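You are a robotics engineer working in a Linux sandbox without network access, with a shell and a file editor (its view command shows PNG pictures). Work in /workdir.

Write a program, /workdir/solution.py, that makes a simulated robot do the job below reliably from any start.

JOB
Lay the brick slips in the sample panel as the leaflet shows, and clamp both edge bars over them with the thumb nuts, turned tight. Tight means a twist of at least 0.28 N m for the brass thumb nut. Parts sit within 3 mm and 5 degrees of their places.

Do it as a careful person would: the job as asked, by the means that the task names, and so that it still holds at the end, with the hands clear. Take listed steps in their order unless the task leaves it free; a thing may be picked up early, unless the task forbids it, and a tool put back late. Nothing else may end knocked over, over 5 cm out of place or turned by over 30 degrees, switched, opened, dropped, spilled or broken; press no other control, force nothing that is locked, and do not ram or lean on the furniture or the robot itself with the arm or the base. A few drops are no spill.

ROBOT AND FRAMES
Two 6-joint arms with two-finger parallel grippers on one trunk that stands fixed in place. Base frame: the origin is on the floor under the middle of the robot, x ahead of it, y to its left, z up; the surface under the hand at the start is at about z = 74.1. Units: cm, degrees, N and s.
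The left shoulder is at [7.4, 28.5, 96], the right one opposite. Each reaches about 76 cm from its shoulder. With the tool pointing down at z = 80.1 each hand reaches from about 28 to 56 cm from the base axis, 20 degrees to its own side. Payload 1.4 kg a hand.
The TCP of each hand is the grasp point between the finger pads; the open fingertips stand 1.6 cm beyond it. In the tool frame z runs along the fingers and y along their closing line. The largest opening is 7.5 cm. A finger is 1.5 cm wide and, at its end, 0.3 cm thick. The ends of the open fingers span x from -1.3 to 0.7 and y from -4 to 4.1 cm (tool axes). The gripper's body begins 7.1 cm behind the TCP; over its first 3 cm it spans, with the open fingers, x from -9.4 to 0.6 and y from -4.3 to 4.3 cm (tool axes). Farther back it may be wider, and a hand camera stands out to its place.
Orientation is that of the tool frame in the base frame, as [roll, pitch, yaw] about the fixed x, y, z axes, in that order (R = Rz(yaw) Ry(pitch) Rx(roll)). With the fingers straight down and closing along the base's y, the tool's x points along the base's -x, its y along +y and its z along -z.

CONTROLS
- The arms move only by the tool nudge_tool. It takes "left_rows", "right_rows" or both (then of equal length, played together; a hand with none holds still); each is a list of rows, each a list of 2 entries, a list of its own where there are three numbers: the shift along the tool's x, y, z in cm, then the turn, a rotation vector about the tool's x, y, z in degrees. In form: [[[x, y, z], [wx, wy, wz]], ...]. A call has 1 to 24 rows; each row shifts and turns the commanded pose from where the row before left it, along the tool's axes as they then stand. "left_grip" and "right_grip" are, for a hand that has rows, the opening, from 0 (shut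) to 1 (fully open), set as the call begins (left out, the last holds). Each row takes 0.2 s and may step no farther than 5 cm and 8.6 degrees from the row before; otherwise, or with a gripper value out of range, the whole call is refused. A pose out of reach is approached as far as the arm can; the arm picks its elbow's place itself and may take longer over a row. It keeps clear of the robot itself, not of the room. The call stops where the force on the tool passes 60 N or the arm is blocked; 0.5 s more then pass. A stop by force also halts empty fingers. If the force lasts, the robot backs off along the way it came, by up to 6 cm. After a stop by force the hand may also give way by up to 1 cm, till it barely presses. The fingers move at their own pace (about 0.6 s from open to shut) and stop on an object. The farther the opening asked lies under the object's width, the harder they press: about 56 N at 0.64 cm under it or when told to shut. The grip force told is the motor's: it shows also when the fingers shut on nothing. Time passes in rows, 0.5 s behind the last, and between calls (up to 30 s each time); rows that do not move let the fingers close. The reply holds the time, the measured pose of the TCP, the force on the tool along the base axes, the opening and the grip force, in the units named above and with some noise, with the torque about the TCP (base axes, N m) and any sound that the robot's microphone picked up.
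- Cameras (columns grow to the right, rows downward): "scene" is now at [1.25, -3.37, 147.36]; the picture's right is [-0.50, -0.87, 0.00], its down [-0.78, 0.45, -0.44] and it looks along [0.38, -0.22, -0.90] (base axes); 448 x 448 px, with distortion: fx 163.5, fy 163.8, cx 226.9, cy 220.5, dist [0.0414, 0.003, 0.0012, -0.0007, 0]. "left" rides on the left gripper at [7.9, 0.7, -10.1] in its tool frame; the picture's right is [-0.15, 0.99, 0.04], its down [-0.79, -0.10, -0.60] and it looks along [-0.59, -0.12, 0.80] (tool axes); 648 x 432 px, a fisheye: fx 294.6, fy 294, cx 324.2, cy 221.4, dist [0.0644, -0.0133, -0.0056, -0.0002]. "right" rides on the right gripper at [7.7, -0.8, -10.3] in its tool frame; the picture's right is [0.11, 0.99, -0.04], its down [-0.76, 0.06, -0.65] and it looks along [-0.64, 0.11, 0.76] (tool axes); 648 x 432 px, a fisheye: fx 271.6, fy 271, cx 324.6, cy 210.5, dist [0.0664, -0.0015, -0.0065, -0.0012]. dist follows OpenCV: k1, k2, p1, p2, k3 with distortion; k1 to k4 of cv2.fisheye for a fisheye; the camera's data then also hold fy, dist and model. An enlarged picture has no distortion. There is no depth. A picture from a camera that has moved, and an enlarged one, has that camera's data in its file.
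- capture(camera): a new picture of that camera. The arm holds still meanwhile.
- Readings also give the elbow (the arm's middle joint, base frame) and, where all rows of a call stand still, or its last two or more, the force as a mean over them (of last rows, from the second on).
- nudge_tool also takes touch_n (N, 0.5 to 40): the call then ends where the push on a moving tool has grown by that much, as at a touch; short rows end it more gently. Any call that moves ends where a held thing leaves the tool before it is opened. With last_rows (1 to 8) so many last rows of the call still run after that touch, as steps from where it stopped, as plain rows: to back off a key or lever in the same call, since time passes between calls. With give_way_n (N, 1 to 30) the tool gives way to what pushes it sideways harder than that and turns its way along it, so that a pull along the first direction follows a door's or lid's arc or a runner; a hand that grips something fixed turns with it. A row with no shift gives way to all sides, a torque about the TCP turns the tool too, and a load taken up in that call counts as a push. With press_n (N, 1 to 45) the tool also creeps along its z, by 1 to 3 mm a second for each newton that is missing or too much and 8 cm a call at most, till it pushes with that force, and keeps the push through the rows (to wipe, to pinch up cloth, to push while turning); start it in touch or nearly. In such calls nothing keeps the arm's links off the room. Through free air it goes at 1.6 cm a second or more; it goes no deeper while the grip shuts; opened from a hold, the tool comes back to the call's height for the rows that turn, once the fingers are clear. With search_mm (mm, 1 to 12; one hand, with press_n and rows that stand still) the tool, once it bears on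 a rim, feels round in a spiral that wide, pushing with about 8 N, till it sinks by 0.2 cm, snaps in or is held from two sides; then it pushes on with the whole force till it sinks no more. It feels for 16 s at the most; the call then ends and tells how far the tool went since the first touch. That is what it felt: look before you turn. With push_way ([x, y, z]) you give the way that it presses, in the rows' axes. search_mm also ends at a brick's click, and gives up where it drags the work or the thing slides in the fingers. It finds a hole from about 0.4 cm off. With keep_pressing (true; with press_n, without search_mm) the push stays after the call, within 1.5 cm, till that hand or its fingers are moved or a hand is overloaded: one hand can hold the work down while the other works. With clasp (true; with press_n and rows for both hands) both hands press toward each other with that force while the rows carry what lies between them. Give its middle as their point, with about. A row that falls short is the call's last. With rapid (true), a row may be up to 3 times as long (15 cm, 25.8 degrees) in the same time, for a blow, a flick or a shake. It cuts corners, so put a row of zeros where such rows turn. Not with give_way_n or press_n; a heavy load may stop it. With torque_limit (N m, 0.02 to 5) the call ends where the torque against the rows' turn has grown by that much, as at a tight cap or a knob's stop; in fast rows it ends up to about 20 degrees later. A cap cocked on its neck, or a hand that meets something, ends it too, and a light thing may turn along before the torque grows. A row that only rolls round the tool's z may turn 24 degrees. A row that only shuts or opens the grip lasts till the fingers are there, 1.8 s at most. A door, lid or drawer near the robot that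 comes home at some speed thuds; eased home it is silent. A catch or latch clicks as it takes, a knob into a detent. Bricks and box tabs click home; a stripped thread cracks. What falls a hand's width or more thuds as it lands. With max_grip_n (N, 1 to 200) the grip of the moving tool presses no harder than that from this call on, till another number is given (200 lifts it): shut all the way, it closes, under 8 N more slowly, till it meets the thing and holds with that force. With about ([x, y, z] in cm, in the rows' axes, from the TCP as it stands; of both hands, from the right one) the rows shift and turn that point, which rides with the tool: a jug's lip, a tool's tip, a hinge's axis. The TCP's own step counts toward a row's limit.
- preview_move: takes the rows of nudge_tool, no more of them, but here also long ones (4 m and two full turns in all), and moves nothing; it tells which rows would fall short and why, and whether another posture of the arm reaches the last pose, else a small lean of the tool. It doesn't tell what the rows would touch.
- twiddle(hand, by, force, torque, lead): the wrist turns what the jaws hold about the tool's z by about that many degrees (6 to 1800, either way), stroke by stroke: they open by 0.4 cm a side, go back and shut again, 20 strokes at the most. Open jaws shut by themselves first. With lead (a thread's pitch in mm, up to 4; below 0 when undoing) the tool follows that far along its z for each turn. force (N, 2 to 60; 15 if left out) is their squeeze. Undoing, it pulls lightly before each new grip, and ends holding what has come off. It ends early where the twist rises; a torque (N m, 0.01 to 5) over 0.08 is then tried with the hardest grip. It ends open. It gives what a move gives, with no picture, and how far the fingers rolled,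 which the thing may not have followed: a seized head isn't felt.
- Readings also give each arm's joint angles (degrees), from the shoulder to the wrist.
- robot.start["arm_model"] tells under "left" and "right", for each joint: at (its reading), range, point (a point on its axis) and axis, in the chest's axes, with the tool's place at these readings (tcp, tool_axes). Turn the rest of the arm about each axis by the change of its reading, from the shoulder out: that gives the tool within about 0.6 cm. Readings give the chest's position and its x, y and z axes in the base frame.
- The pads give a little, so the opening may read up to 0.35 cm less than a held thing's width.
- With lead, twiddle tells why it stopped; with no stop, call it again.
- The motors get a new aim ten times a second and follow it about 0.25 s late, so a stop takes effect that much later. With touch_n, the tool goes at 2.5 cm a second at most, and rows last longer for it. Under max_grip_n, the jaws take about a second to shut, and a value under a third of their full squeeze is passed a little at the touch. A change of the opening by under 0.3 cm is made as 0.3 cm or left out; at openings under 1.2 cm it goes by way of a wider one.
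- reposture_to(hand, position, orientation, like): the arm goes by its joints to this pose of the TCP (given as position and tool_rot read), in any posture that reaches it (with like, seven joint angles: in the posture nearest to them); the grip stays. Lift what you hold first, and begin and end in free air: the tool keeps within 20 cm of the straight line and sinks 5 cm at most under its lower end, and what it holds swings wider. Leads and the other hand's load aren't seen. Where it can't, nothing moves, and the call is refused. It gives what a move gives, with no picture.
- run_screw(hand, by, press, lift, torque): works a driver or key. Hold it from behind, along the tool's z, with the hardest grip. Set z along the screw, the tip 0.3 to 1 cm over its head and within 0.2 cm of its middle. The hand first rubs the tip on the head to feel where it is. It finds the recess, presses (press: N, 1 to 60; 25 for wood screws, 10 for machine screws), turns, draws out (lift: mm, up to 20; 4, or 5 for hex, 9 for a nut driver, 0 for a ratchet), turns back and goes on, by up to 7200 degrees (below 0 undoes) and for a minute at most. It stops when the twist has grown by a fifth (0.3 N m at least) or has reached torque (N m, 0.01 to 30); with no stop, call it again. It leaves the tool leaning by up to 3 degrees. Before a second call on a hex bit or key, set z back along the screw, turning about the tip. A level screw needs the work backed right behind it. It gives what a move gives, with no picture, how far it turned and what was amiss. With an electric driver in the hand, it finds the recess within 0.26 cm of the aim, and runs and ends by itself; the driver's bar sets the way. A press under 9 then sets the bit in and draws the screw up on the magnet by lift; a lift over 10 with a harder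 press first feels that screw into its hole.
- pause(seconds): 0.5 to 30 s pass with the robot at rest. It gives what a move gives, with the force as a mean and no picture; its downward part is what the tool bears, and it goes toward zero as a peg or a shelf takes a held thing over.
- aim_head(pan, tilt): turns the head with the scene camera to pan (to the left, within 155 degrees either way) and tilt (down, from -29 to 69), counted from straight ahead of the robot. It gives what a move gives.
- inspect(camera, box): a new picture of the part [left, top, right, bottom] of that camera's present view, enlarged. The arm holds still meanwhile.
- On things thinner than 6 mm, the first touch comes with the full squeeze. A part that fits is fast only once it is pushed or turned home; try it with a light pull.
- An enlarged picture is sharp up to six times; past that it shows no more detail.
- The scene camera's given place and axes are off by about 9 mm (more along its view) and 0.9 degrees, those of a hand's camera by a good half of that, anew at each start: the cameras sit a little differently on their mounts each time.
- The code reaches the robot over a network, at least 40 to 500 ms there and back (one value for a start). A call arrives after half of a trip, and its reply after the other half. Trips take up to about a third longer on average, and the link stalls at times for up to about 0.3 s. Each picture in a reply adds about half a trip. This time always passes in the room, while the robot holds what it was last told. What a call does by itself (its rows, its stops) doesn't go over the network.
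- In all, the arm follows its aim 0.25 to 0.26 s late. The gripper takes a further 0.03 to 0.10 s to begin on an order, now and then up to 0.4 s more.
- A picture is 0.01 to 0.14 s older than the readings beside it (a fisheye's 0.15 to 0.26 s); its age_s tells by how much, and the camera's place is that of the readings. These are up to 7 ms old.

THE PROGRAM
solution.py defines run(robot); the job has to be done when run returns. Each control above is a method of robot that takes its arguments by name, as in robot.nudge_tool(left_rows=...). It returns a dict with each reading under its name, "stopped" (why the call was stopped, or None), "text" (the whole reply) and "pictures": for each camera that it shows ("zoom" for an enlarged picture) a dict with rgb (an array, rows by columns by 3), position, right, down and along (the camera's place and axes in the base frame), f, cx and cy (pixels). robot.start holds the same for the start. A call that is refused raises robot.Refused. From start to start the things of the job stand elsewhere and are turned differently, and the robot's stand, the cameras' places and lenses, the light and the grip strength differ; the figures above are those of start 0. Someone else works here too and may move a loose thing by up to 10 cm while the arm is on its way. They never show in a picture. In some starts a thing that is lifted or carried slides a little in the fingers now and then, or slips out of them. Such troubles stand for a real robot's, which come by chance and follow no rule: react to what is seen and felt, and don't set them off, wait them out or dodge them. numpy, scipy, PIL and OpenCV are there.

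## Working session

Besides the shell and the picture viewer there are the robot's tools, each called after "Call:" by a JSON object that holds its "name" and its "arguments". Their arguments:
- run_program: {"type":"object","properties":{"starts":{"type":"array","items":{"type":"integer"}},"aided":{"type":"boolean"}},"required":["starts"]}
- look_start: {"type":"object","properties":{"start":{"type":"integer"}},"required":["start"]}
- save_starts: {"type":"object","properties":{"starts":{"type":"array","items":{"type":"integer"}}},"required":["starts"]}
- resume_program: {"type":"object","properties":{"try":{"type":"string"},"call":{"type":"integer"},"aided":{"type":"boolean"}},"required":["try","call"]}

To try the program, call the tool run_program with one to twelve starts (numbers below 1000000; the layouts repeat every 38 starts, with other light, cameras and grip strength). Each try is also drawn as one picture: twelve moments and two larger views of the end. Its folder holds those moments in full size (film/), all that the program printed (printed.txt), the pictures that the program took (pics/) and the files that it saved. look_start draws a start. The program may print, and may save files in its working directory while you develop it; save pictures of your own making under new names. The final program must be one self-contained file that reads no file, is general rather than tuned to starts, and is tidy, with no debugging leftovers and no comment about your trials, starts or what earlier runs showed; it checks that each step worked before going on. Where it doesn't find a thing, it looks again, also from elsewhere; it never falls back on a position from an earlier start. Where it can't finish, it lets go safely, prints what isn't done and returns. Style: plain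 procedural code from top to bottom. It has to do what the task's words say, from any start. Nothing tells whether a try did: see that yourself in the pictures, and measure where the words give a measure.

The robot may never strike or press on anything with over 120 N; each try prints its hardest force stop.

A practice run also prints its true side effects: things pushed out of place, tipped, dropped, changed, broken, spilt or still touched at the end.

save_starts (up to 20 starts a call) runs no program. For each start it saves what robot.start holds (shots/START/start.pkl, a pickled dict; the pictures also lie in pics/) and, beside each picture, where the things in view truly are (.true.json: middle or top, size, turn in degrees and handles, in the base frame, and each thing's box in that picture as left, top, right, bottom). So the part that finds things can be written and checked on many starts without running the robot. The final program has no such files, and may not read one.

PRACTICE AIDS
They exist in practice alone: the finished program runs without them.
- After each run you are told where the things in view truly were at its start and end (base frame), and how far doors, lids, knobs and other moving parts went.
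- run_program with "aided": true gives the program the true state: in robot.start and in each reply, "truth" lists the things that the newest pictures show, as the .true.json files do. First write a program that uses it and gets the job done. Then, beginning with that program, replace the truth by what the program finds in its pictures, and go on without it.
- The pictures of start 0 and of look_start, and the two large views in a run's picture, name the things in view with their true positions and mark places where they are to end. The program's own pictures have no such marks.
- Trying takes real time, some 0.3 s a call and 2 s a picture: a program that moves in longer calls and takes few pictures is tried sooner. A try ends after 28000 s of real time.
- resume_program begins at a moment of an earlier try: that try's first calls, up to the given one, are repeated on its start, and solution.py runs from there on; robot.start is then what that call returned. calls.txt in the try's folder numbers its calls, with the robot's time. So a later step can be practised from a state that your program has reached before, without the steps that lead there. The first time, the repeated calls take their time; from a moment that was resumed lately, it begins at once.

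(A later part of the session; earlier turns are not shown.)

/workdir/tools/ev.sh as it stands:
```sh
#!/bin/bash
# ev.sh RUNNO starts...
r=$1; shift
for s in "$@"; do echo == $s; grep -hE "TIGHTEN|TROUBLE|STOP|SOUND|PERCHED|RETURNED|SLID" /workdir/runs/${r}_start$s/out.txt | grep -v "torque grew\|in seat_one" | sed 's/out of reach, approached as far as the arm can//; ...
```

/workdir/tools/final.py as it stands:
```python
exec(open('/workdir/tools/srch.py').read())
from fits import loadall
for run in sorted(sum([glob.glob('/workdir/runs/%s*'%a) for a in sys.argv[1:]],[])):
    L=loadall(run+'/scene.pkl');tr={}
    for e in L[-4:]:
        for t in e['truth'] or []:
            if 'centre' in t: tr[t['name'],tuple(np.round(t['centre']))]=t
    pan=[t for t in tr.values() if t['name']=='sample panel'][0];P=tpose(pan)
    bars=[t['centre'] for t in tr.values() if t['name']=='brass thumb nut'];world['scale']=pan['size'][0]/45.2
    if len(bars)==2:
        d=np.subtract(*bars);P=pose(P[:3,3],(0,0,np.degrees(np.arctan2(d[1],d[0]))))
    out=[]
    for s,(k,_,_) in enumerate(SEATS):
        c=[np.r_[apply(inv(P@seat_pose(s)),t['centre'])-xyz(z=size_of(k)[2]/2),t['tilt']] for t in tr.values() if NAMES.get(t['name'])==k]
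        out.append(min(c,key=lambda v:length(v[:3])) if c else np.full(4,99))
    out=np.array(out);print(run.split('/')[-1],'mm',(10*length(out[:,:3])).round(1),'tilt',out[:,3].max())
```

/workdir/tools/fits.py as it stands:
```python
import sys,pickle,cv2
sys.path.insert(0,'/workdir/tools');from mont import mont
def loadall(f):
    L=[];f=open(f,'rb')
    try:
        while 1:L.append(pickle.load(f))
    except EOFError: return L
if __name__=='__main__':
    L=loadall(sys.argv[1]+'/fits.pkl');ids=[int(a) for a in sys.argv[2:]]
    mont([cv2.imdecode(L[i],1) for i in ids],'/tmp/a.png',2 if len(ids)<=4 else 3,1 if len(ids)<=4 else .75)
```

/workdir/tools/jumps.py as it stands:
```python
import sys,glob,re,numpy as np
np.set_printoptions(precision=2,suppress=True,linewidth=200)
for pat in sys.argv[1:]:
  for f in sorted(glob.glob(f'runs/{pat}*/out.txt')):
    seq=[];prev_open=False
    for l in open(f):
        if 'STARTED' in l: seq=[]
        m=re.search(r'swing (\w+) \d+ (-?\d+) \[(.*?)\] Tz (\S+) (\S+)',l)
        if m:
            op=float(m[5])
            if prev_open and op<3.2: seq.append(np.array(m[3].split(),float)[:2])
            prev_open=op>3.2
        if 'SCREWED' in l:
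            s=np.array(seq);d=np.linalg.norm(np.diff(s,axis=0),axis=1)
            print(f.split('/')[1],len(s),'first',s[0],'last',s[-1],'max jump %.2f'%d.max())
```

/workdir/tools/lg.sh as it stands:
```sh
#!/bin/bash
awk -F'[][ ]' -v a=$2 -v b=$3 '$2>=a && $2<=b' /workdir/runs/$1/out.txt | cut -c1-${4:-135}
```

Call:
{"name": "run_program", "arguments": {"starts": [19,25,27,28,29,30,31,35,36,37], "aided": true}}

```text
start 19: the program ran to its end; ended at 1226 s after 689 calls; force stops 0; side effects: none; picture: runs/051_start19/film.png
truly, at the start (base frame, cm): sample panel middle [42.9, -19.6, 76.1], turned -85.0 degrees; yellow brick slip middle [34.1, 24.0, 74.7], turned 146.0 degrees; yellow brick slip middle [42.2, -51.6, 74.7], turned 6.0 degrees; red brick slip middle [46.3, 10.5, 74.7], turned 171.0 degrees; red brick slip middle [29.2, -32.7, 74.7], turned -85.0 degrees; brown half slip middle [63.0, 12.4, 74.7], turned -156.0 degrees; brown half slip middle [52.9, 20.3, 74.7], turned 15.0 degrees; brown half slip middle [53.0, -65.0, 74.7], turned -2.0 degrees; brown half slip middle [61.4, -51.4, 74.7], turned 41.0 degrees; edge bar middle [28.0, -10.8, 74.5], turned 1.0 degrees; edge bar middle [45.2, -57.8, 74.5], turned 93.0 degrees; brass thumb nut middle [61.3, -22.8, 74.7], turned -118.0 degrees; brass thumb nut middle [64.0, -17.0, 74.7], turned 111.0 degrees
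truly, at the end (base frame, cm): sample panel middle [42.9, -19.6, 76.1], turned -85.0 degrees; yellow brick slip middle [42.1, -10.0, 75.8], turned 95.0 degrees; yellow brick slip middle [43.8, -29.2, 75.8], turned -85.0 degrees; red brick slip middle [49.2, -19.0, 75.8], turned -85.0 degrees; red brick slip middle [36.5, -20.1, 75.8], turned 95.0 degrees; brown half slip middle [47.9, -4.5, 75.8], turned 95.0 degrees; brown half slip middle [35.3, -5.7, 75.8], turned -85.0 degrees; brown half slip middle [37.8, -34.5, 75.8], turned -85.0 degrees; brown half slip middle [50.4, -33.5, 75.8], turned -85.0 degrees; edge bar middle [44.7, -39.6, 77.0], turned -85.0 degrees; edge bar middle [41.2, 0.4, 77.0], turned 95.0 degrees; brass thumb nut middle [44.7, -39.6, 78.2], turned 162.0 degrees; brass thumb nut middle [41.2, 0.4, 78.2], turned -116.0 degrees; cross screwdriver middle [25.5, 56.5, 75.4], turned 65.0 degrees
The panel is laid and both thumb nuts are tight.

start 25: the program ran to its end; ended at 1658 s after 862 calls; force stops 0; side effects: none; picture: runs/051_start25/film.png
truly, at the start (base frame, cm): sample panel middle [44.7, -20.5, 76.5], turned -93.0 degrees; yellow brick slip middle [38.3, 26.3, 74.9], turned 87.0 degrees; yellow brick slip middle [35.9, -50.3, 74.9], turned 3.0 degrees; red brick slip middle [40.6, 10.3, 74.9], turned -1.0 degrees; red brick slip middle [38.6, -62.7, 74.9], turned 1.0 degrees; brown half slip middle [67.2, 7.6, 74.9], turned 138.0 degrees; brown half slip middle [50.6, 27.6, 74.9], turned 114.0 degrees; brown half slip middle [63.7, -54.5, 74.9], turned -90.0 degrees; brown half slip middle [53.3, -53.2, 74.9], turned -169.0 degrees; edge bar middle [30.1, -5.1, 74.6], turned -2.0 degrees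; edge bar middle [28.6, -32.7, 74.6], turned -4.0 degrees; brass thumb nut middle [61.9, -7.6, 74.9], turned 124.0 degrees; brass thumb nut middle [59.3, -26.2, 74.9], turned 140.0 degrees
truly, at the end (base frame, cm): sample panel middle [44.7, -20.5, 76.5], turned -92.0 degrees; yellow brick slip middle [45.3, -9.8, 76.2], turned 88.0 degrees; yellow brick slip middle [44.2, -31.4, 76.2], turned 88.0 degrees; red brick slip middle [37.7, -20.3, 76.2], turned 88.0 degrees; red brick slip middle [51.8, -20.9, 76.2], turned 87.0 degrees; brown half slip middle [52.6, -4.7, 76.2], turned 88.0 degrees; brown half slip middle [38.4, -4.1, 76.2], turned 88.0 degrees; brown half slip middle [36.9, -36.5, 76.2], turned -93.0 degrees; brown half slip middle [51.0, -37.0, 76.2], turned 88.0 degrees; edge bar middle [43.8, -43.0, 77.5], turned -92.0 degrees; edge bar middle [45.7, 2.0, 77.5], turned -92.0 degrees; brass thumb nut middle [45.7, 1.9, 78.8], turned -142.0 degrees; brass thumb nut middle [43.8, -43.0, 78.8], turned -82.0 degrees; cross screwdriver middle [39.9, 59.2, 75.6], turned 38.0 degrees
A step failed: the thumb nut is not in the fingers.
The panel is laid and both thumb nuts are tight.

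start 27: the program ran to its end; ended at 1212 s after 671 calls; force stops 0; side effects: none; picture: runs/051_start27/film.png
truly, at the start (base frame, cm): sample panel middle [38.6, -20.0, 77.2], turned -91.0 degrees; yellow brick slip middle [29.2, 24.3, 75.7], turned -87.0 degrees; yellow brick slip middle [28.6, -52.7, 75.7], turned 3.0 degrees; red brick slip middle [32.0, 9.5, 75.7], turned 4.0 degrees; red brick slip middle [30.6, -64.0, 75.7], turned -5.0 degrees; brown half slip middle [50.8, 27.5, 75.7], turned -159.0 degrees; brown half slip middle [48.9, 15.2, 75.7], turned -149.0 degrees; brown half slip middle [56.9, -47.0, 75.7], turned -46.0 degrees; brown half slip middle [54.9, -58.5, 75.7], turned 15.0 degrees; edge bar middle [23.2, -7.4, 75.5], turned 1.0 degrees; edge bar middle [21.4, -31.7, 75.5], turned -5.0 degrees; brass thumb nut middle [54.1, 6.7, 75.7], turned 130.0 degrees; brass thumb nut middle [44.6, -47.7, 75.7], turned 138.0 degrees; leaflet middle [62.7, -18.7, 88.0], turned -91.0 degrees
truly, at the end (base frame, cm): sample panel middle [38.6, -20.0, 77.2], turned -91.0 degrees; yellow brick slip middle [38.8, -9.5, 77.0], turned -91.0 degrees; yellow brick slip middle [38.4, -30.6, 77.0], turned 89.0 degrees; red brick slip middle [31.6, -20.0, 77.0], turned 89.0 degrees; red brick slip middle [45.5, -20.0, 77.0], turned 89.0 degrees; brown half slip middle [45.8, -4.1, 77.0], turned 89.0 degrees; brown half slip middle [31.9, -4.0, 77.0], turned 89.0 degrees; brown half slip middle [31.6, -35.9, 77.0], turned -91.0 degrees; brown half slip middle [45.3, -35.8, 77.0], turned -91.0 degrees; edge bar middle [38.8, 2.0, 78.3], turned 89.0 degrees; edge bar middle [38.3, -42.0, 78.3], turned -91.0 degrees; brass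 thumb nut middle [38.9, 2.0, 79.6], turned -89.0 degrees; brass thumb nut middle [38.4, -42.0, 79.6], turned 111.0 degrees; cross screwdriver middle [30.8, 57.3, 76.4], turned 119.0 degrees; jig fence middle [40.5, 63.7, 76.5], turned -54.0 degrees; fence nut middle [40.9, 50.0, 75.8], turned -93.0 degrees
The panel is laid and both thumb nuts are tight.

start 28: the program ran to its end; ended at 1289 s after 704 calls; force stops 0; side effects: none; picture: runs/051_start28/film.png
truly, at the start (base frame, cm): sample panel middle [38.6, -23.7, 76.7], turned -83.0 degrees; yellow brick slip middle [21.6, 24.2, 75.1], turned 71.0 degrees; yellow brick slip middle [33.7, -54.1, 75.1], turned 4.0 degrees; red brick slip middle [27.7, 5.7, 75.1], turned 4.0 degrees; red brick slip middle [37.7, -64.1, 75.1], turned 23.0 degrees; brown half slip middle [60.4, 4.4, 75.1], turned 47.0 degrees; brown half slip middle [43.3, 29.2, 75.1], turned -42.0 degrees; brown half slip middle [58.6, -49.2, 75.1], turned -172.0 degrees; brown half slip middle [58.8, -64.7, 75.1], turned 38.0 degrees; edge bar middle [22.0, -13.4, 74.9], turned 6.0 degrees; edge bar middle [25.4, -36.8, 74.9], turned 8.0 degrees; brass thumb nut middle [58.7, -23.1, 75.2], turned 22.0 degrees; brass thumb nut middle [58.6, -34.5, 75.2], turned -128.0 degrees; fence nut middle [35.3, 37.7, 75.1], turned -79.0 degrees; handle knob middle [46.7, 39.7, 76.8], turned -72.0 degrees
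truly, at the end (base frame, cm): sample panel middle [38.6, -23.7, 76.7], turned -83.0 degrees; yellow brick slip middle [37.4, -13.1, 76.4], turned -84.0 degrees; yellow brick slip middle [39.9, -34.2, 76.4], turned -84.0 degrees; red brick slip middle [45.5, -23.0, 76.4], turned 97.0 degrees; red brick slip middle [31.7, -24.5, 76.4], turned 96.0 degrees; brown half slip middle [47.3, -38.7, 76.4], turned -83.0 degrees; brown half slip middle [30.0, -8.7, 76.4], turned -84.0 degrees; brown half slip middle [33.5, -40.3, 76.4], turned 97.0 degrees; brown half slip middle [43.7, -7.0, 76.4], turned -83.0 degrees; edge bar middle [36.1, -1.8, 77.7], turned -83.0 degrees; edge bar middle [41.1, -45.6, 77.7], turned 96.0 degrees; brass thumb nut middle [36.1, -1.8, 79.0], turned 120.0 degrees; brass thumb nut middle [41.2, -45.6, 79.0], turned 130.0 degrees; cross screwdriver middle [20.6, 46.2, 75.8], turned 44.0 degrees; vial guard middle [12.7, 87.0, 75.0], turned 3.0 degrees; fence nut middle [32.8, 45.1, 75.1], turned -120.0 degrees
The panel is laid and both thumb nuts are tight.

start 29: the program ran to its end; ended at 1430 s after 709 calls; force stops 0; side effects: none; picture: runs/051_start29/film.png
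truly, at the start (base frame, cm): sample panel middle [46.6, -13.2, 75.7], turned -90.0 degrees; yellow brick slip middle [38.8, 32.8, 74.4], turned -110.0 degrees; yellow brick slip middle [41.1, -44.1, 74.4], turned 17.0 degrees; red brick slip middle [47.8, 16.1, 74.4], turned 9.0 degrees; red brick slip middle [42.4, -59.7, 74.4], turned -76.0 degrees; brown half slip middle [63.9, 22.0, 74.4], turned 105.0 degrees; brown half slip middle [58.2, 34.8, 74.4], turned -104.0 degrees; brown half slip middle [65.2, -43.3, 74.4], turned 24.0 degrees; brown half slip middle [69.2, -52.2, 74.4], turned -97.0 degrees; edge bar middle [30.7, -1.1, 74.1], turned -1.0 degrees; edge bar middle [32.2, -22.9, 74.1], turned 5.0 degrees; brass thumb nut middle [64.8, -18.7, 74.4], turned 165.0 degrees; brass thumb nut middle [61.1, -13.7, 74.4], turned 62.0 degrees
truly, at the end (base frame, cm): sample panel middle [46.5, -13.2, 75.7], turned -90.0 degrees; yellow brick slip middle [46.6, -3.5, 75.5], turned 90.0 degrees; yellow brick slip middle [46.7, -22.8, 75.5], turned 90.0 degrees; red brick slip middle [52.8, -13.2, 75.5], turned 91.0 degrees; red brick slip middle [40.3, -13.2, 75.5], turned 90.0 degrees; brown half slip middle [52.8, 1.2, 75.5], turned 90.0 degrees; brown half slip middle [40.2, 1.1, 75.5], turned -90.0 degrees; brown half slip middle [40.3, -27.7, 75.5], turned 90.0 degrees; brown half slip middle [52.9, -27.5, 75.5], turned 90.0 degrees; edge bar middle [46.4, 6.7, 76.7], turned 90.0 degrees; edge bar middle [46.7, -33.1, 76.7], turned -90.0 degrees; brass thumb nut middle [46.5, 6.8, 77.8], turned 4.0 degrees; brass thumb nut middle [46.6, -33.1, 77.8], turned 57.0 degrees; cross screwdriver middle [27.6, 57.9, 75.3], turned 84.0 degrees
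The panel is laid and both thumb nuts are tight.

start 30: the program ran to its end; ended at 1296 s after 763 calls; force stops 0; side effects: none; picture: runs/051_start30/film.png
truly, at the start (base frame, cm): sample panel middle [37.2, -15.1, 76.0], turned -87.0 degrees; yellow brick slip middle [23.0, -35.0, 74.7], turned -89.0 degrees; yellow brick slip middle [34.3, 10.9, 74.7], turned -178.0 degrees; red brick slip middle [32.5, -58.0, 74.7], turned 179.0 degrees; red brick slip middle [30.6, -49.7, 74.7], turned -3.0 degrees; brown half slip middle [54.4, 4.6, 74.7], turned -133.0 degrees; brown half slip middle [34.2, 23.8, 74.7], turned 4.0 degrees; brown half slip middle [69.6, -55.3, 74.7], turned -93.0 degrees; brown half slip middle [51.8, -51.6, 74.7], turned 67.0 degrees; edge bar middle [23.0, -5.9, 74.4], turned 1.0 degrees; edge bar middle [20.3, 31.0, 74.4], turned 7.0 degrees; brass thumb nut middle [55.0, -8.3, 74.7], turned 172.0 degrees; brass thumb nut middle [51.0, -37.0, 74.7], turned 15.0 degrees; fence nut middle [37.0, 43.9, 74.7], turned -137.0 degrees; fence nut middle [37.4, 51.4, 74.7], turned -67.0 degrees; handle knob middle [49.3, 52.3, 76.5], turned -118.0 degrees
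truly, at the end (base frame, cm): sample panel middle [37.2, -15.1, 76.0], turned -87.0 degrees; yellow brick slip middle [37.7, -24.8, 75.8], turned -87.0 degrees; yellow brick slip middle [36.7, -5.4, 75.8], turned 93.0 degrees; red brick slip middle [30.9, -15.5, 75.8], turned -87.0 degrees; red brick slip middle [43.5, -14.7, 75.8], turned 93.0 degrees; brown half slip middle [44.3, -29.3, 75.8], turned 93.0 degrees; brown half slip middle [30.1, -0.9, 75.8], turned -87.0 degrees; brown half slip middle [42.8, -0.2, 75.8], turned 93.0 degrees; brown half slip middle [31.6, -29.9, 75.8], turned -87.0 degrees; edge bar middle [36.1, 5.0, 77.0], turned 93.0 degrees; edge bar middle [38.3, -35.2, 77.0], turned 93.0 degrees; brass thumb nut middle [36.1, 5.0, 78.2], turned 94.0 degrees; brass thumb nut middle [38.3, -35.2, 78.2], turned 42.0 degrees; cross screwdriver middle [20.8, 58.8, 75.6], turned 68.0 degrees; fence nut middle [37.4, 51.4, 74.7], turned -67.0 degrees; fence nut middle [37.0, 43.9, 74.7], turned -137.0 degrees
The panel is laid and both thumb nuts are tight.

start 31: the program ran to its end; ended at 1226 s after 710 calls; force stops 0; side effects: none; picture: runs/051_start31/film.png
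truly, at the start (base frame, cm): sample panel middle [42.8, -13.4, 77.1], turned -89.0 degrees; yellow brick slip middle [34.4, 35.3, 75.6], turned -4.0 degrees; yellow brick slip middle [34.8, -42.8, 75.6], turned 4.0 degrees; red brick slip middle [35.0, 19.1, 75.6], turned -5.0 degrees; red brick slip middle [40.6, -62.2, 75.6], turned 99.0 degrees; brown half slip middle [57.5, 17.5, 75.6], turned -165.0 degrees; brown half slip middle [52.0, 28.9, 75.6], turned -136.0 degrees; brown half slip middle [53.4, -44.9, 75.6], turned 1.0 degrees; brown half slip middle [64.0, -52.3, 75.6], turned -107.0 degrees; edge bar middle [26.7, 0.2, 75.3], turned 3.0 degrees; edge bar middle [27.2, -24.5, 75.3], turned 1.0 degrees; brass thumb nut middle [57.8, -24.2, 75.6], turned -90.0 degrees; brass thumb nut middle [62.9, -32.4, 75.6], turned -73.0 degrees
truly, at the end (base frame, cm): sample panel middle [42.8, -13.4, 77.1], turned -89.0 degrees; yellow brick slip middle [42.7, -2.7, 76.8], turned -90.0 degrees; yellow brick slip middle [42.8, -24.2, 76.8], turned 91.0 degrees; red brick slip middle [49.9, -13.4, 76.8], turned -89.0 degrees; red brick slip middle [35.8, -13.5, 76.8], turned -89.0 degrees; brown half slip middle [49.7, 2.8, 76.8], turned 90.0 degrees; brown half slip middle [35.5, 2.7, 76.8], turned 91.0 degrees; brown half slip middle [35.9, -29.7, 76.8], turned 91.0 degrees; brown half slip middle [50.0, -29.6, 76.8], turned -89.0 degrees; edge bar middle [43.0, -35.8, 78.1], turned -90.0 degrees; edge bar middle [42.6, 8.9, 78.1], turned 91.0 degrees; brass thumb nut middle [43.0, -35.8, 79.5], turned -77.0 degrees; brass thumb nut middle [42.6, 8.9, 79.4], turned -20.0 degrees; cross screwdriver middle [34.0, 61.7, 76.4], turned 77.0 degrees
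The panel is laid and both thumb nuts are tight.

start 35: the program ran to its end; ended at 1408 s after 755 calls; force stops 0; side effects: none; picture: runs/051_start35/film.png
truly, at the start (base frame, cm): sample panel middle [43.8, -19.1, 76.1], turned -92.0 degrees; yellow brick slip middle [39.3, 14.0, 74.6], turned 154.0 degrees; yellow brick slip middle [36.3, -48.8, 74.6], turned 4.0 degrees; red brick slip middle [38.7, 31.3, 74.6], turned 78.0 degrees; red brick slip middle [40.2, -59.1, 74.6], turned -164.0 degrees; brown half slip middle [61.1, 14.0, 74.6], turned 73.0 degrees; brown half slip middle [48.8, 25.9, 74.6], turned -17.0 degrees; brown half slip middle [59.3, -37.1, 74.6], turned -83.0 degrees; brown half slip middle [67.8, -56.2, 74.6], turned -143.0 degrees; edge bar middle [29.1, -5.2, 74.3], turned 0.0 degrees; edge bar middle [27.1, -31.4, 74.3], turned 6.0 degrees; brass thumb nut middle [58.6, 4.1, 74.6], turned -64.0 degrees; brass thumb nut middle [59.1, -15.2, 74.6], turned 59.0 degrees; fence nut middle [48.7, 44.9, 74.6], turned -139.0 degrees
truly, at the end (base frame, cm): sample panel middle [43.8, -19.0, 76.1], turned -92.0 degrees; yellow brick slip middle [44.2, -8.6, 75.8], turned 88.0 degrees; yellow brick slip middle [43.4, -29.6, 75.8], turned 88.0 degrees; red brick slip middle [37.0, -18.7, 75.8], turned -92.0 degrees; red brick slip middle [50.7, -19.3, 75.8], turned -92.0 degrees; brown half slip middle [51.3, -3.4, 75.8], turned -92.0 degrees; brown half slip middle [37.4, -3.1, 75.8], turned -92.0 degrees; brown half slip middle [50.2, -34.9, 75.8], turned 88.0 degrees; brown half slip middle [36.4, -34.7, 75.8], turned -92.0 degrees; edge bar middle [43.1, -40.9, 77.1], turned -92.0 degrees; edge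 bar middle [44.6, 2.8, 77.1], turned 88.0 degrees; brass thumb nut middle [44.5, 2.8, 78.4], turned 52.0 degrees; brass thumb nut middle [43.1, -40.9, 78.4], turned -32.0 degrees; cross screwdriver middle [36.6, 52.9, 75.3], turned 54.0 degrees
The panel is laid and both thumb nuts are tight.

start 36: the program ran to its end; ended at 1358 s after 748 calls; force stops 0; side effects: none; picture: runs/051_start36/film.png
truly, at the start (base frame, cm): sample panel middle [46.1, -17.8, 76.8], turned -91.0 degrees; yellow brick slip middle [27.9, 29.6, 75.4], turned -80.0 degrees; yellow brick slip middle [42.7, -44.8, 75.4], turned -4.0 degrees; red brick slip middle [31.8, 8.3, 75.4], turned -176.0 degrees; red brick slip middle [39.2, -58.5, 75.4], turned 153.0 degrees; brown half slip middle [61.1, 13.1, 75.4], turned 125.0 degrees; brown half slip middle [51.3, 25.7, 75.4], turned -89.0 degrees; brown half slip middle [61.9, -47.4, 75.4], turned 106.0 degrees; brown half slip middle [56.0, -59.0, 75.4], turned -78.0 degrees; edge bar middle [28.9, -6.6, 75.1], turned 0.0 degrees; edge bar middle [29.7, -32.3, 75.1], turned 3.0 degrees; brass thumb nut middle [51.0, 8.9, 75.4], turned -155.0 degrees; brass thumb nut middle [61.7, -35.5, 75.4], turned -174.0 degrees; fence nut middle [39.8, 44.3, 75.3], turned -45.0 degrees; handle knob middle [48.1, 43.8, 77.0], turned -87.0 degrees
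truly, at the end (base frame, cm): sample panel middle [46.1, -17.8, 76.8], turned -91.0 degrees; yellow brick slip middle [46.3, -8.0, 76.5], turned -91.0 degrees; yellow brick slip middle [46.0, -27.6, 76.5], turned 89.0 degrees; red brick slip middle [52.7, -18.0, 76.5], turned -91.0 degrees; red brick slip middle [39.6, -17.7, 76.5], turned -91.0 degrees; brown half slip middle [52.9, -3.2, 76.5], turned 89.0 degrees; brown half slip middle [39.9, -3.0, 76.5], turned -91.0 degrees; brown half slip middle [39.4, -32.6, 76.5], turned 89.0 degrees; brown half slip middle [52.4, -32.8, 76.5], turned -91.0 degrees; edge bar middle [45.8, -38.4, 77.7], turned -91.0 degrees; edge bar middle [46.5, 2.7, 77.7], turned -91.0 degrees; brass thumb nut middle [46.4, 2.7, 78.9], turned -158.0 degrees; brass thumb nut middle [45.8, -38.3, 78.9], turned 148.0 degrees; cross screwdriver middle [24.0, 52.3, 76.1], turned 123.0 degrees; fence nut middle [40.6, 51.0, 75.3], turned -137.0 degrees
The panel is laid and both thumb nuts are tight.

start 37: the program ran to its end; ended at 1370 s after 683 calls; force stops 0; side effects: none; picture: runs/051_start37/film.png
truly, at the start (base frame, cm): sample panel middle [36.7, -16.9, 77.0], turned -94.0 degrees; yellow brick slip middle [27.5, -58.9, 75.7], turned -26.0 degrees; yellow brick slip middle [33.3, 23.3, 75.7], turned -148.0 degrees; red brick slip middle [30.5, 11.0, 75.7], turned 11.0 degrees; red brick slip middle [34.1, -50.5, 75.7], turned 178.0 degrees; brown half slip middle [67.3, 14.0, 75.7], turned 17.0 degrees; brown half slip middle [52.1, 12.2, 75.7], turned -75.0 degrees; brown half slip middle [58.3, -44.6, 75.7], turned 59.0 degrees; brown half slip middle [55.9, -58.4, 75.7], turned -32.0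 degrees; edge bar middle [22.8, -5.6, 75.5], turned -8.0 degrees; edge bar middle [20.3, -33.5, 75.5], turned -3.0 degrees; brass thumb nut middle [53.3, -23.3, 75.7], turned 60.0 degrees
truly, at the end (base frame, cm): sample panel middle [36.6, -16.8, 77.0], turned -94.0 degrees; yellow brick slip middle [35.9, -26.2, 76.8], turned 86.0 degrees; yellow brick slip middle [37.2, -7.3, 76.8], turned 86.0 degrees; red brick slip middle [42.7, -17.3, 76.8], turned 86.0 degrees; red brick slip middle [30.4, -16.4, 76.8], turned -94.0 degrees; brown half slip middle [43.8, -3.0, 76.8], turned -94.0 degrees; brown half slip middle [31.4, -2.2, 76.8], turned -94.0 degrees; brown half slip middle [29.3, -30.6, 76.8], turned 86.0 degrees; brown half slip middle [41.8, -31.4, 76.8], turned 86.0 degrees; edge bar middle [35.2, -36.5, 78.0], turned -94.0 degrees; edge bar middle [38.0, 2.8, 78.0], turned 86.0 degrees; brass thumb nut middle [35.1, -36.5, 79.1], turned -9.0 degrees; brass thumb nut middle [38.0, 2.9, 79.1], turned -25.0 degrees; cross screwdriver middle [33.8, 59.6, 76.6], turned 77.0 degrees
The panel is laid and both thumb nuts are tight.
```

```bash
cd /workdir; python3 tools/final.py 051; tools/ev.sh 051 19 25 27 28 29 30 31 35 36 37 | grep -v PERCHED; python3 tools/jumps.py 051 | awk '{print $1,$NF}' | tr '\n' ' '
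```

```text
051_start19 mm [0.7 0.8 1.1 0.7 0.6 1.4 1.1 1.  0.8 0.8 1.  1. ] tilt 0.0
051_start25 mm [1.8 2.2 1.7 2.  1.8 1.7 2.1 2.  1.4 1.4 1.2 1.1] tilt 0.0
051_start27 mm [2.  2.1 2.  2.  2.5 2.5 2.2 2.  1.9 1.9 1.9 1.9] tilt 0.0
051_start28 mm [1.1 1.  1.3 0.8 1.  0.8 1.2 1.8 0.9 0.9 0.9 0.9] tilt 0.0
051_start29 mm [1.9 1.8 0.6 1.2 1.1 1.3 0.7 1.  1.8 1.  0.6 0.8] tilt 0.0
051_start30 mm [1.4 1.4 1.6 1.6 1.5 1.7 1.4 1.5 1.6 1.6 1.7 1.7] tilt 0.0
051_start31 mm [0.8 1.1 0.9 0.8 1.  0.5 1.1 1.3 0.8 0.4 0.7 1.1] tilt 0.0
051_start35 mm [1.4 1.6 1.2 1.6 1.3 1.8 1.4 1.3 1.2 1.5 1.3 1.2] tilt 0.0
051_start36 mm [1.4 1.5 1.9 1.1 1.4 1.3 1.9 1.8 1.1 1.4 0.9 0.9] tilt 0.0
051_start37 mm [1.1 1.3 1.5 1.  1.1 0.9 1.1 1.1 1.2 1.5 0.7 0.7] tilt 0.0
== 19
[360 t611] SLID right half slip 10 [-5.95  5.35  0.  ] [ 55.35 -47.48]
[579 t990] TIGHTEN True 6 0.07500000000000001 0.53
[681 t1211] TIGHTEN True 8 0.05 0.56
== 25
[398 t754] SLID right half slip 11 [-12.   0.   0.] [ 52.63 -54.19]
[588 t1132] TIGHTEN True 11 0.08499999999999999 0.6
[684 t1303] TROUBLE in screw_on the thumb nut is not in the fingers
[854 t1641] TIGHTEN True 12 0.08 0.58
== 27
[564 t982] TIGHTEN True 7 0.08 0.64
[663 t1198] TIGHTEN True 9 0.09 0.61
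== 28
[115 t228] SLID left yellow slip 10 [ 7.96 -0.84  0.  ] [31.44 22.72]
[376 t640] SLID right half slip 10 [-9.53  5.5   0.  ] [ 49.5  -60.18]
[587 t1041] TIGHTEN True 6 0.07 0.71
[696 t1274] TIGHTEN True 6 0.09 0.56
== 29
[315 t621] SLID left half slip 10 [-6.93  4.    0.  ] [57.36 27.53]
[365 t716] SLID right half slip 10 [-11.74   2.49   0.  ] [ 58.43 -48.58]
[587 t1153] TIGHTEN True 13 0.07500000000000001 0.52
[701 t1414] TIGHTEN True 8 0.07 0.55
== 30
[122 t227] SLID right yellow slip 10 [1.5 0.  0. ] [ 24.73 -35.02]
[378 t619] SLID right half slip 10 [-11.74   2.49   0.  ] [ 57.43 -52.51]
[462 t750] SLID left edge bar 10 [ 7.61 -2.47  0.  ] [28.28 28.5 ]
[656 t1097] TIGHTEN True 10 0.06 0.61
[755 t1282] TIGHTEN True 14 0.06 0.64
== 31
[392 t648] SLID right half slip 10 [-11.74   2.49   0.  ] [ 53.77 -49.51]
[590 t979] TIGHTEN True 8 0.07 0.61
[702 t1213] TIGHTEN True 7 0.03 0.57
== 35
[359 t624] SLID left half slip 10 [-6.93  4.    0.  ] [54.96 18.87]
[411 t714] SLID right half slip 10 [-12.   0.   0.] [ 55.09 -56.01]
[633 t1142] TIGHTEN True 6 0.08 0.57
[747 t1393] TIGHTEN True 8 0.1 0.68
== 36
[632 t1095] TIGHTEN True 7 0.07500000000000001 0.56
[740 t1346] TIGHTEN True 7 0.07500000000000001 0.51
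== 37
[332 t620] SLID right half slip 10 [-4.89  1.04  0.  ] [ 52.36 -43.97]
[380 t708] SLID left half slip 10 [-9.53  5.5   0.  ] [56.93 18.99]
[456 t845] SLID right edge bar 10 [ -0. -12.   0.] [ 19.84 -47.77]
[566 t1095] TIGHTEN True 8 0.09 0.67
[675 t1354] TIGHTEN True 9 0.07 0.63
051_start19 0.14 051_start19 0.23 051_start25 0.25 051_start25 0.50 051_start27 0.12 051_start27 0.15 051_start28 0.14 051_start28 0.29 051_start29 0.10 051_start29 0.21 051_start30 0.06 051_start30 0.11 051_start31 0.06 051_start31 0.09 051_start35 0.19 051_start35 0.18 051_start36 0.23 051_start36 0.13 051_start37 0.14 051_start37 0.13 
```

```bash
cd /workdir && cat tools/final.py; grep SEATED runs/051_start27/out.txt | cut -c1-140; grep GAUGED runs/051_start27/out.txt; tools/lg.sh 051_start25 612 712 150 | grep -v "fit#" | grep -v "  move" | awk 'NR<26 || NR>46'
```

```text
exec(open('/workdir/tools/srch.py').read())
from fits import loadall
for run in sorted(sum([glob.glob('/workdir/runs/%s*'%a) for a in sys.argv[1:]],[])):
    L=loadall(run+'/scene.pkl');tr={}
    for e in L[-4:]:
        for t in e['truth'] or []:
            if 'centre' in t: tr[t['name'],tuple(np.round(t['centre']))]=t
    pan=[t for t in tr.values() if t['name']=='sample panel'][0];P=tpose(pan)
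    bars=[t['centre'] for t in tr.values() if t['name']=='brass thumb nut'];world['scale']=pan['size'][0]/45.2
    if len(bars)==2:
        d=np.subtract(*bars);P=pose(P[:3,3],(0,0,np.degrees(np.arctan2(d[1],d[0]))))
    out=[]
    for s,(k,_,_) in enumerate(SEATS):
        c=[np.r_[apply(inv(P@seat_pose(s)),t['centre'])-xyz(z=size_of(k)[2]/2),t['tilt']] for t in tr.values() if NAMES.get(t['name'])==k]
        out.append(min(c,key=lambda v:length(v[:3])) if c else np.full(4,99))
    out=np.array(out);print(run.split('/')[-1],'mm',(10*length(out[:,:3])).round(1),'tilt',out[:,3].max())
[99 t195] SEATED right 1 25 [ 0.07 -0.   -0.01  0.    0.01  0.33] true [0.01 0.09 0.18 0.  ]
[139 t255] SEATED left 0 25 [ 0.08  0.04 -0.01  0.   -0.01 -0.11] true [0.09 0.02 0.18 0.  ]
[184 t319] SEATED right 3 31 [-0.12 -0.04 -0.   -0.    0.02  0.05] true [-0.12 -0.06  0.18  0.  ]
[226 t386] SEATED right 2 26 [ 0.07 -0.09  0.01 -0.   -0.03  0.03] true [ 0.12 -0.04  0.18  0.  ]
[262 t443] SEATED left 4 21 [-0.12  0.09  0.   -0.01  0.02 -0.01] true [ 0.01 -0.02  0.18  0.  ]
[299 t503] SEATED left 5 22 [-0.1   0.08  0.01  0.   -0.03 -0.27] true [-0.13 -0.04  0.18  0.  ]
[346 t571] SEATED right 7 30 [-0.16 -0.05  0.01  0.    0.04  0.18] true [-0.21  0.12  0.18  0.  ]
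[388 t630] SEATED right 6 23 [ 0.07  0.12  0.01 -0.01 -0.05  0.05] true [0.13 0.24 0.18 0.  ]
[422 t680] SEATED left 8 18 [-0.07 -0.04 -0.01  0.01  0.   -0.02] true [ 0.02 -0.18  0.18  0.  ]
[473 t776] SEATED right 9 16 [-0.01  0.04  0.    0.01 -0.    0.12] true [-0.02  0.08  0.18  0.  ]
[62 t143] GAUGED 1.039 74.73210593900113
[612 t1181] SETDOWN right 7 [41. 12.]
[612 t1181] ADVANCE thumb nut
[615 t1194]   travel right 3 [  1.49 -55.61  97.6 ] [-104.    9.   93.   75.   88.    2.]
[617 t1204]   travel left 2 [41.   12.   81.43] [23. 39. 89. 54. 91. 67.]
[618 t1204] NUTSEEN 0 [41.47 12.19  0.01] -0.0 #342 0.70 0.40 0.17 [([41.0, 11.5, 74.9], 0), ([43.8, -43.0, 78.8], 0)]
[620 t1206] NUTSEEN 0 [41.58 12.24 -0.09] -0.0 #343 0.81 0.00 0.00 [([41.0, 11.5, 74.9], 0), ([43.8, -43.0, 78.8], 0)]
[621 t1208]   settle True 1 [ 0.21 -0.08 -0.03 -0.38 -0.51 -0.04]
[623 t1212]   settle True 1 [ 0.04 -0.11  0.09 -0.03 -0.01 -0.36]
[626 t1216] PICKED left thumb nut 6 vs plan [-0.07 -0.07  0.34 -0.12 -0.06 -0.36] open 2.58 2.7687719298245614
[630 t1226]   settle True 2 [ 0.23 -0.3   0.7  -0.53 -0.75 -0.01]
[630 t1226]   travel left 4 [46.23  2.48 82.72] [ 38.  66.  37.  80.  90. -42.]
[633 t1229]   settle True 2 [ 1.33 -0.73  0.17 -0.1   0.04  0.09]
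[639 t1236]   settle False 4 [ 0.43 -0.36  0.56  0.03 -0.16 -0.13]
[644 t1242]   settle False 4 [ 0.79 -0.5   0.81 -0.12 -0.36  0.1 ]
[646 t1244]   settle True 1 [ 0.63 -0.48  0.09  0.04  0.17 -0.12]
[647 t1244]   lined 14 [-0.33 -0.55 -0.13  0.2  -0.16  0.11] true [-0.21 -0.89 -0.03  1.  ]
[651 t1252]   swing True 1 -60 [ 0.41  0.08 -0.31 -0.11 -0.71  0.15] Tz 0.0 2.58 [5.9, -5.2, 3.2]
[654 t1260]   swing True 1 12 [-0.71  0.43 -1.21  0.73  1.07 -0.37] Tz -0.06 2.58 [3.1, -2.4, -0.8]
[660 t1267]   settle False 4 [ 0.65 -0.56  0.09 -0.08 -0.04 -0.08]
[665 t1273]   settle False 4 [ 0.82 -0.47  0.1  -0.12 -0.34 -0.09]
[667 t1275]   settle True 1 [ 0.69 -0.42  0.23 -0.25 -0.16 -0.26]
[672 t1280]   settle False 4 [ 0.69 -0.55  0.24 -0.21 -0.33  0.42]
[672 t1280]   lined 18 [-0.53 -0.71 -0.24 -0.34  0.2  -0.43] true [-0.5  -1.01 -0.13  2.  ]
[676 t1288]   swing True 1 -60 [ 0.44  0.11 -0.39  0.19 -0.75  0.26] Tz 0.03 2.58 [2.6, -2.4, 1.6]
[678 t1291] STARTED left 10 52 12 -60 true [-0.45 -0.11  0.87  3.  ]
```

```bash
cd /workdir && tools/lg.sh 051_start25 673 715 150 | grep -v "fit#"; grep -h STARTED runs/0{48,49,51}*/out.txt | awk '{print $4,$6,$7-$8,$10,$11,$12,$13}' | sort -k2 -n | tail -12
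```

```text
[673 t1281]   move [ 0.4  -0.27  0.11  0.1   0.2  -0.3 ] lead [ 0.25 -0.4   0.72] [-7.8, 6.5, -0.4]
[674 t1282]   move [ 0.37 -0.28 -0.03  0.1   0.21  0.  ] lead [ 0.27 -0.34  0.57] [-0.2, -1.0, -0.1]
[675 t1284]   move [ 0.41 -0.34 -0.32 -0.49 -0.5   0.2 ] lead [ 0.29 -0.55  0.23] [-8.6, 6.8, 1.0]
[676 t1288]   swing True 1 -60 [ 0.44  0.11 -0.39  0.19 -0.75  0.26] Tz 0.03 2.58 [2.6, -2.4, 1.6]
[678 t1291] STARTED left 10 52 12 -60 true [-0.45 -0.11  0.87  3.  ]
[680 t1296]   swing True 1 12 [-0.45  0.3  -0.47  0.54  0.87  0.08] Tz -0.06 4.29 [-8.3, 6.5, 0.9]
[681 t1297]   move [-0.03 -0.01  0.02 -0.09  0.03 -0.04] lead [ 0.35 -0.4   0.49] [-6.7, 4.8, -0.3]
[681 t1297]   settle True 1 [-0.03 -0.01  0.02 -0.09  0.03 -0.04]
[682 t1299]   swing True 1 9 [ 0.09 -0.08 -0.47 -0.47 -0.23  0.5 ] Tz 0.18 0.75 [6.1, -3.9, -0.1]
[684 t1303]   move [ 1.18 -0.83  0.41 -0.5  -0.68 -0.11] lead [ 0.42 -0.3   0.86] [-2.9, 3.1, -2.6]
[684 t1303] TROUBLE in screw_on the thumb nut is not in the fingers
[684 t1303] TROUBLE in seat_one the thumb nut is not in the fingers
[685 t1304]   move [-0.27  0.21 -0.04  0.33  0.55  0.01] lead [ 0.15 -0.08  0.57] [-3.5, 2.5, -0.9]
[686 t1306]   move [ 0.08 -0.08  0.19 -0.17 -0.22  0.09] lead [ 0.23 -0.15  0.76] [5.9, -3.7, 0.5]
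[688 t1316]   travel left 2 [ 1.49 55.61 97.6 ] [-98.   6.  98.  78.  92.   2.]
[692 t1316] SURVEY [0, 1, 2, 3, 4, 5, 6, 7, 8, 9, 11] [ 45.36 -19.98  73.45] [('t', [32.2, 12.7])] 
[692 t1316] ADVANCE thumb nut
[694 t1331]   travel left 2 [32.21 12.7  81.43] [ 28.  25. 110.  46.  91.  58.]
[695 t1331] NUTSEEN 0 [32.34 12.77 -0.09] -0.0 #365 0.69 0.43 0.00 [([31.9, 12.1, 74.9], 0), ([43.8, -43.0, 78.8], 0)]
[696 t1334]   move [ 0.23 -0.18 -0.04 -0.03  0.4   0.29] lead [ 0.16 -0.27 -0.04] [1.9, -1.4, 1.4]
[697 t1334] NUTSEEN 0 [32.38 12.78 -0.23] -0.0 #366 0.86 0.00 0.00 [([31.9, 12.1, 74.9], 0), ([43.8, -43.0, 78.8], 0)]
[698 t1336]   move [ 0.33 -0.2   0.13 -0.27 -0.53 -0.01] lead [ 0.49 -0.47  0.08] [-2.8, 0.6, 1.5]
[699 t1337]   move [-0.09  0.03  0.    0.02 -0.02 -0.21] lead [ 0.43 -0.38  0.09] [-2.9, 1.7, 0.7]
[699 t1337]   settle True 2 [-0.09  0.03 -0.04  0.02 -0.02 -0.21]
[700 t1339]   move [-0.36  0.11 -0.15  0.12  0.39 -0.04] lead [ 0.12 -0.19 -0.06] [0.3, -0.2, 1.7]
[701 t1340]   move [-0.09  0.04 -0.   -0.07 -0.07  0.01] lead [ 0.04 -0.13 -0.07] [2.5, -0.9, -1.0]
[701 t1340]   settle True 1 [-0.09  0.04 -0.3  -0.07 -0.07  0.01]
[703 t1344]   move [ 0.45 -0.19  0.51 -0.44 -0.83  0.01] lead [ 0.55 -0.42  0.46] [0.5, 0.4, -3.5]
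[704 t1344] PICKED left thumb nut 7 vs plan [ 0.04 -0.   -0.12 -0.09 -0.19  0.04] open 2.58 2.7687719298245614
[705 t1350]   travel left 1 [46.22  2.61 83.18] [ 38.  64.  37.  80.  91. -42.]
[707 t1352]   move [ 0.43 -0.53  0.07  0.08  0.12 -0.01] lead [-0.19 -0.06  0.05] [-8.9, 6.6, -0.5]
[709 t1354]   move [-0.1   0.16  0.3   0.26 -0.1  -0.05] lead [-0.29  0.1   0.34] [8.6, -6.2, -2.6]
[710 t1355]   move [ 0.29 -0.09 -0.42 -0.32 -0.22 -0.27] lead [-0.02  0.01 -0.09] [-8.9, 7.3, -1.9]
[711 t1356]   move [-0.16  0.19  0.12  0.19  0.3   0.24] lead [-0.33  0.03  0.04] [-4.5, 3.2, -0.4]
[712 t1358]   move [ 0.17 -0.04  0.58 -0.29 -0.4   0.03] lead [-0.12  0.04  0.61] [1.1, -0.6, -1.6]
[712 t1358]   settle False 4 [ 0.83 -0.49  0.7  -0.29 -0.4   0.03]
[714 t1360]   move [-0.18  0.17 -1.02  0.5   0.6  -0.14] lead [-0.36  0.15 -0.41] [-9.8, 7.1, -0.4]
[715 t1361]   move [ 0.21 -0.18  1.02 -0.41 -0.57  0.1 ] lead [-0.11  0.06  0.59] [9.8, -7.1, -1.5]
right 19 144 [-0.08 0.05 0.56 0.
right 19 144 [0.01 0.11 0.7 0.
right 20 144 [-0.08 0.07 0.77 0.
left 21 144 [ 0.02 -0.08 0.78
left 23 144 [-0.03 0.02 0.88 0.
left 26 72 [ 0.15 -0.17 0.67
right 30 144 [0. 0.11 0.71 0.
right 40 144 [-0.02 0.12 0.07 0.
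left 52 72 [-0.45 -0.11 0.87 3.
left 60 144 [ 0.03 -0.14 0.64
left 69 144 [ 0.01 -0.03 0.18
right 78 144 [0.01 0.05 0.57 0.
```

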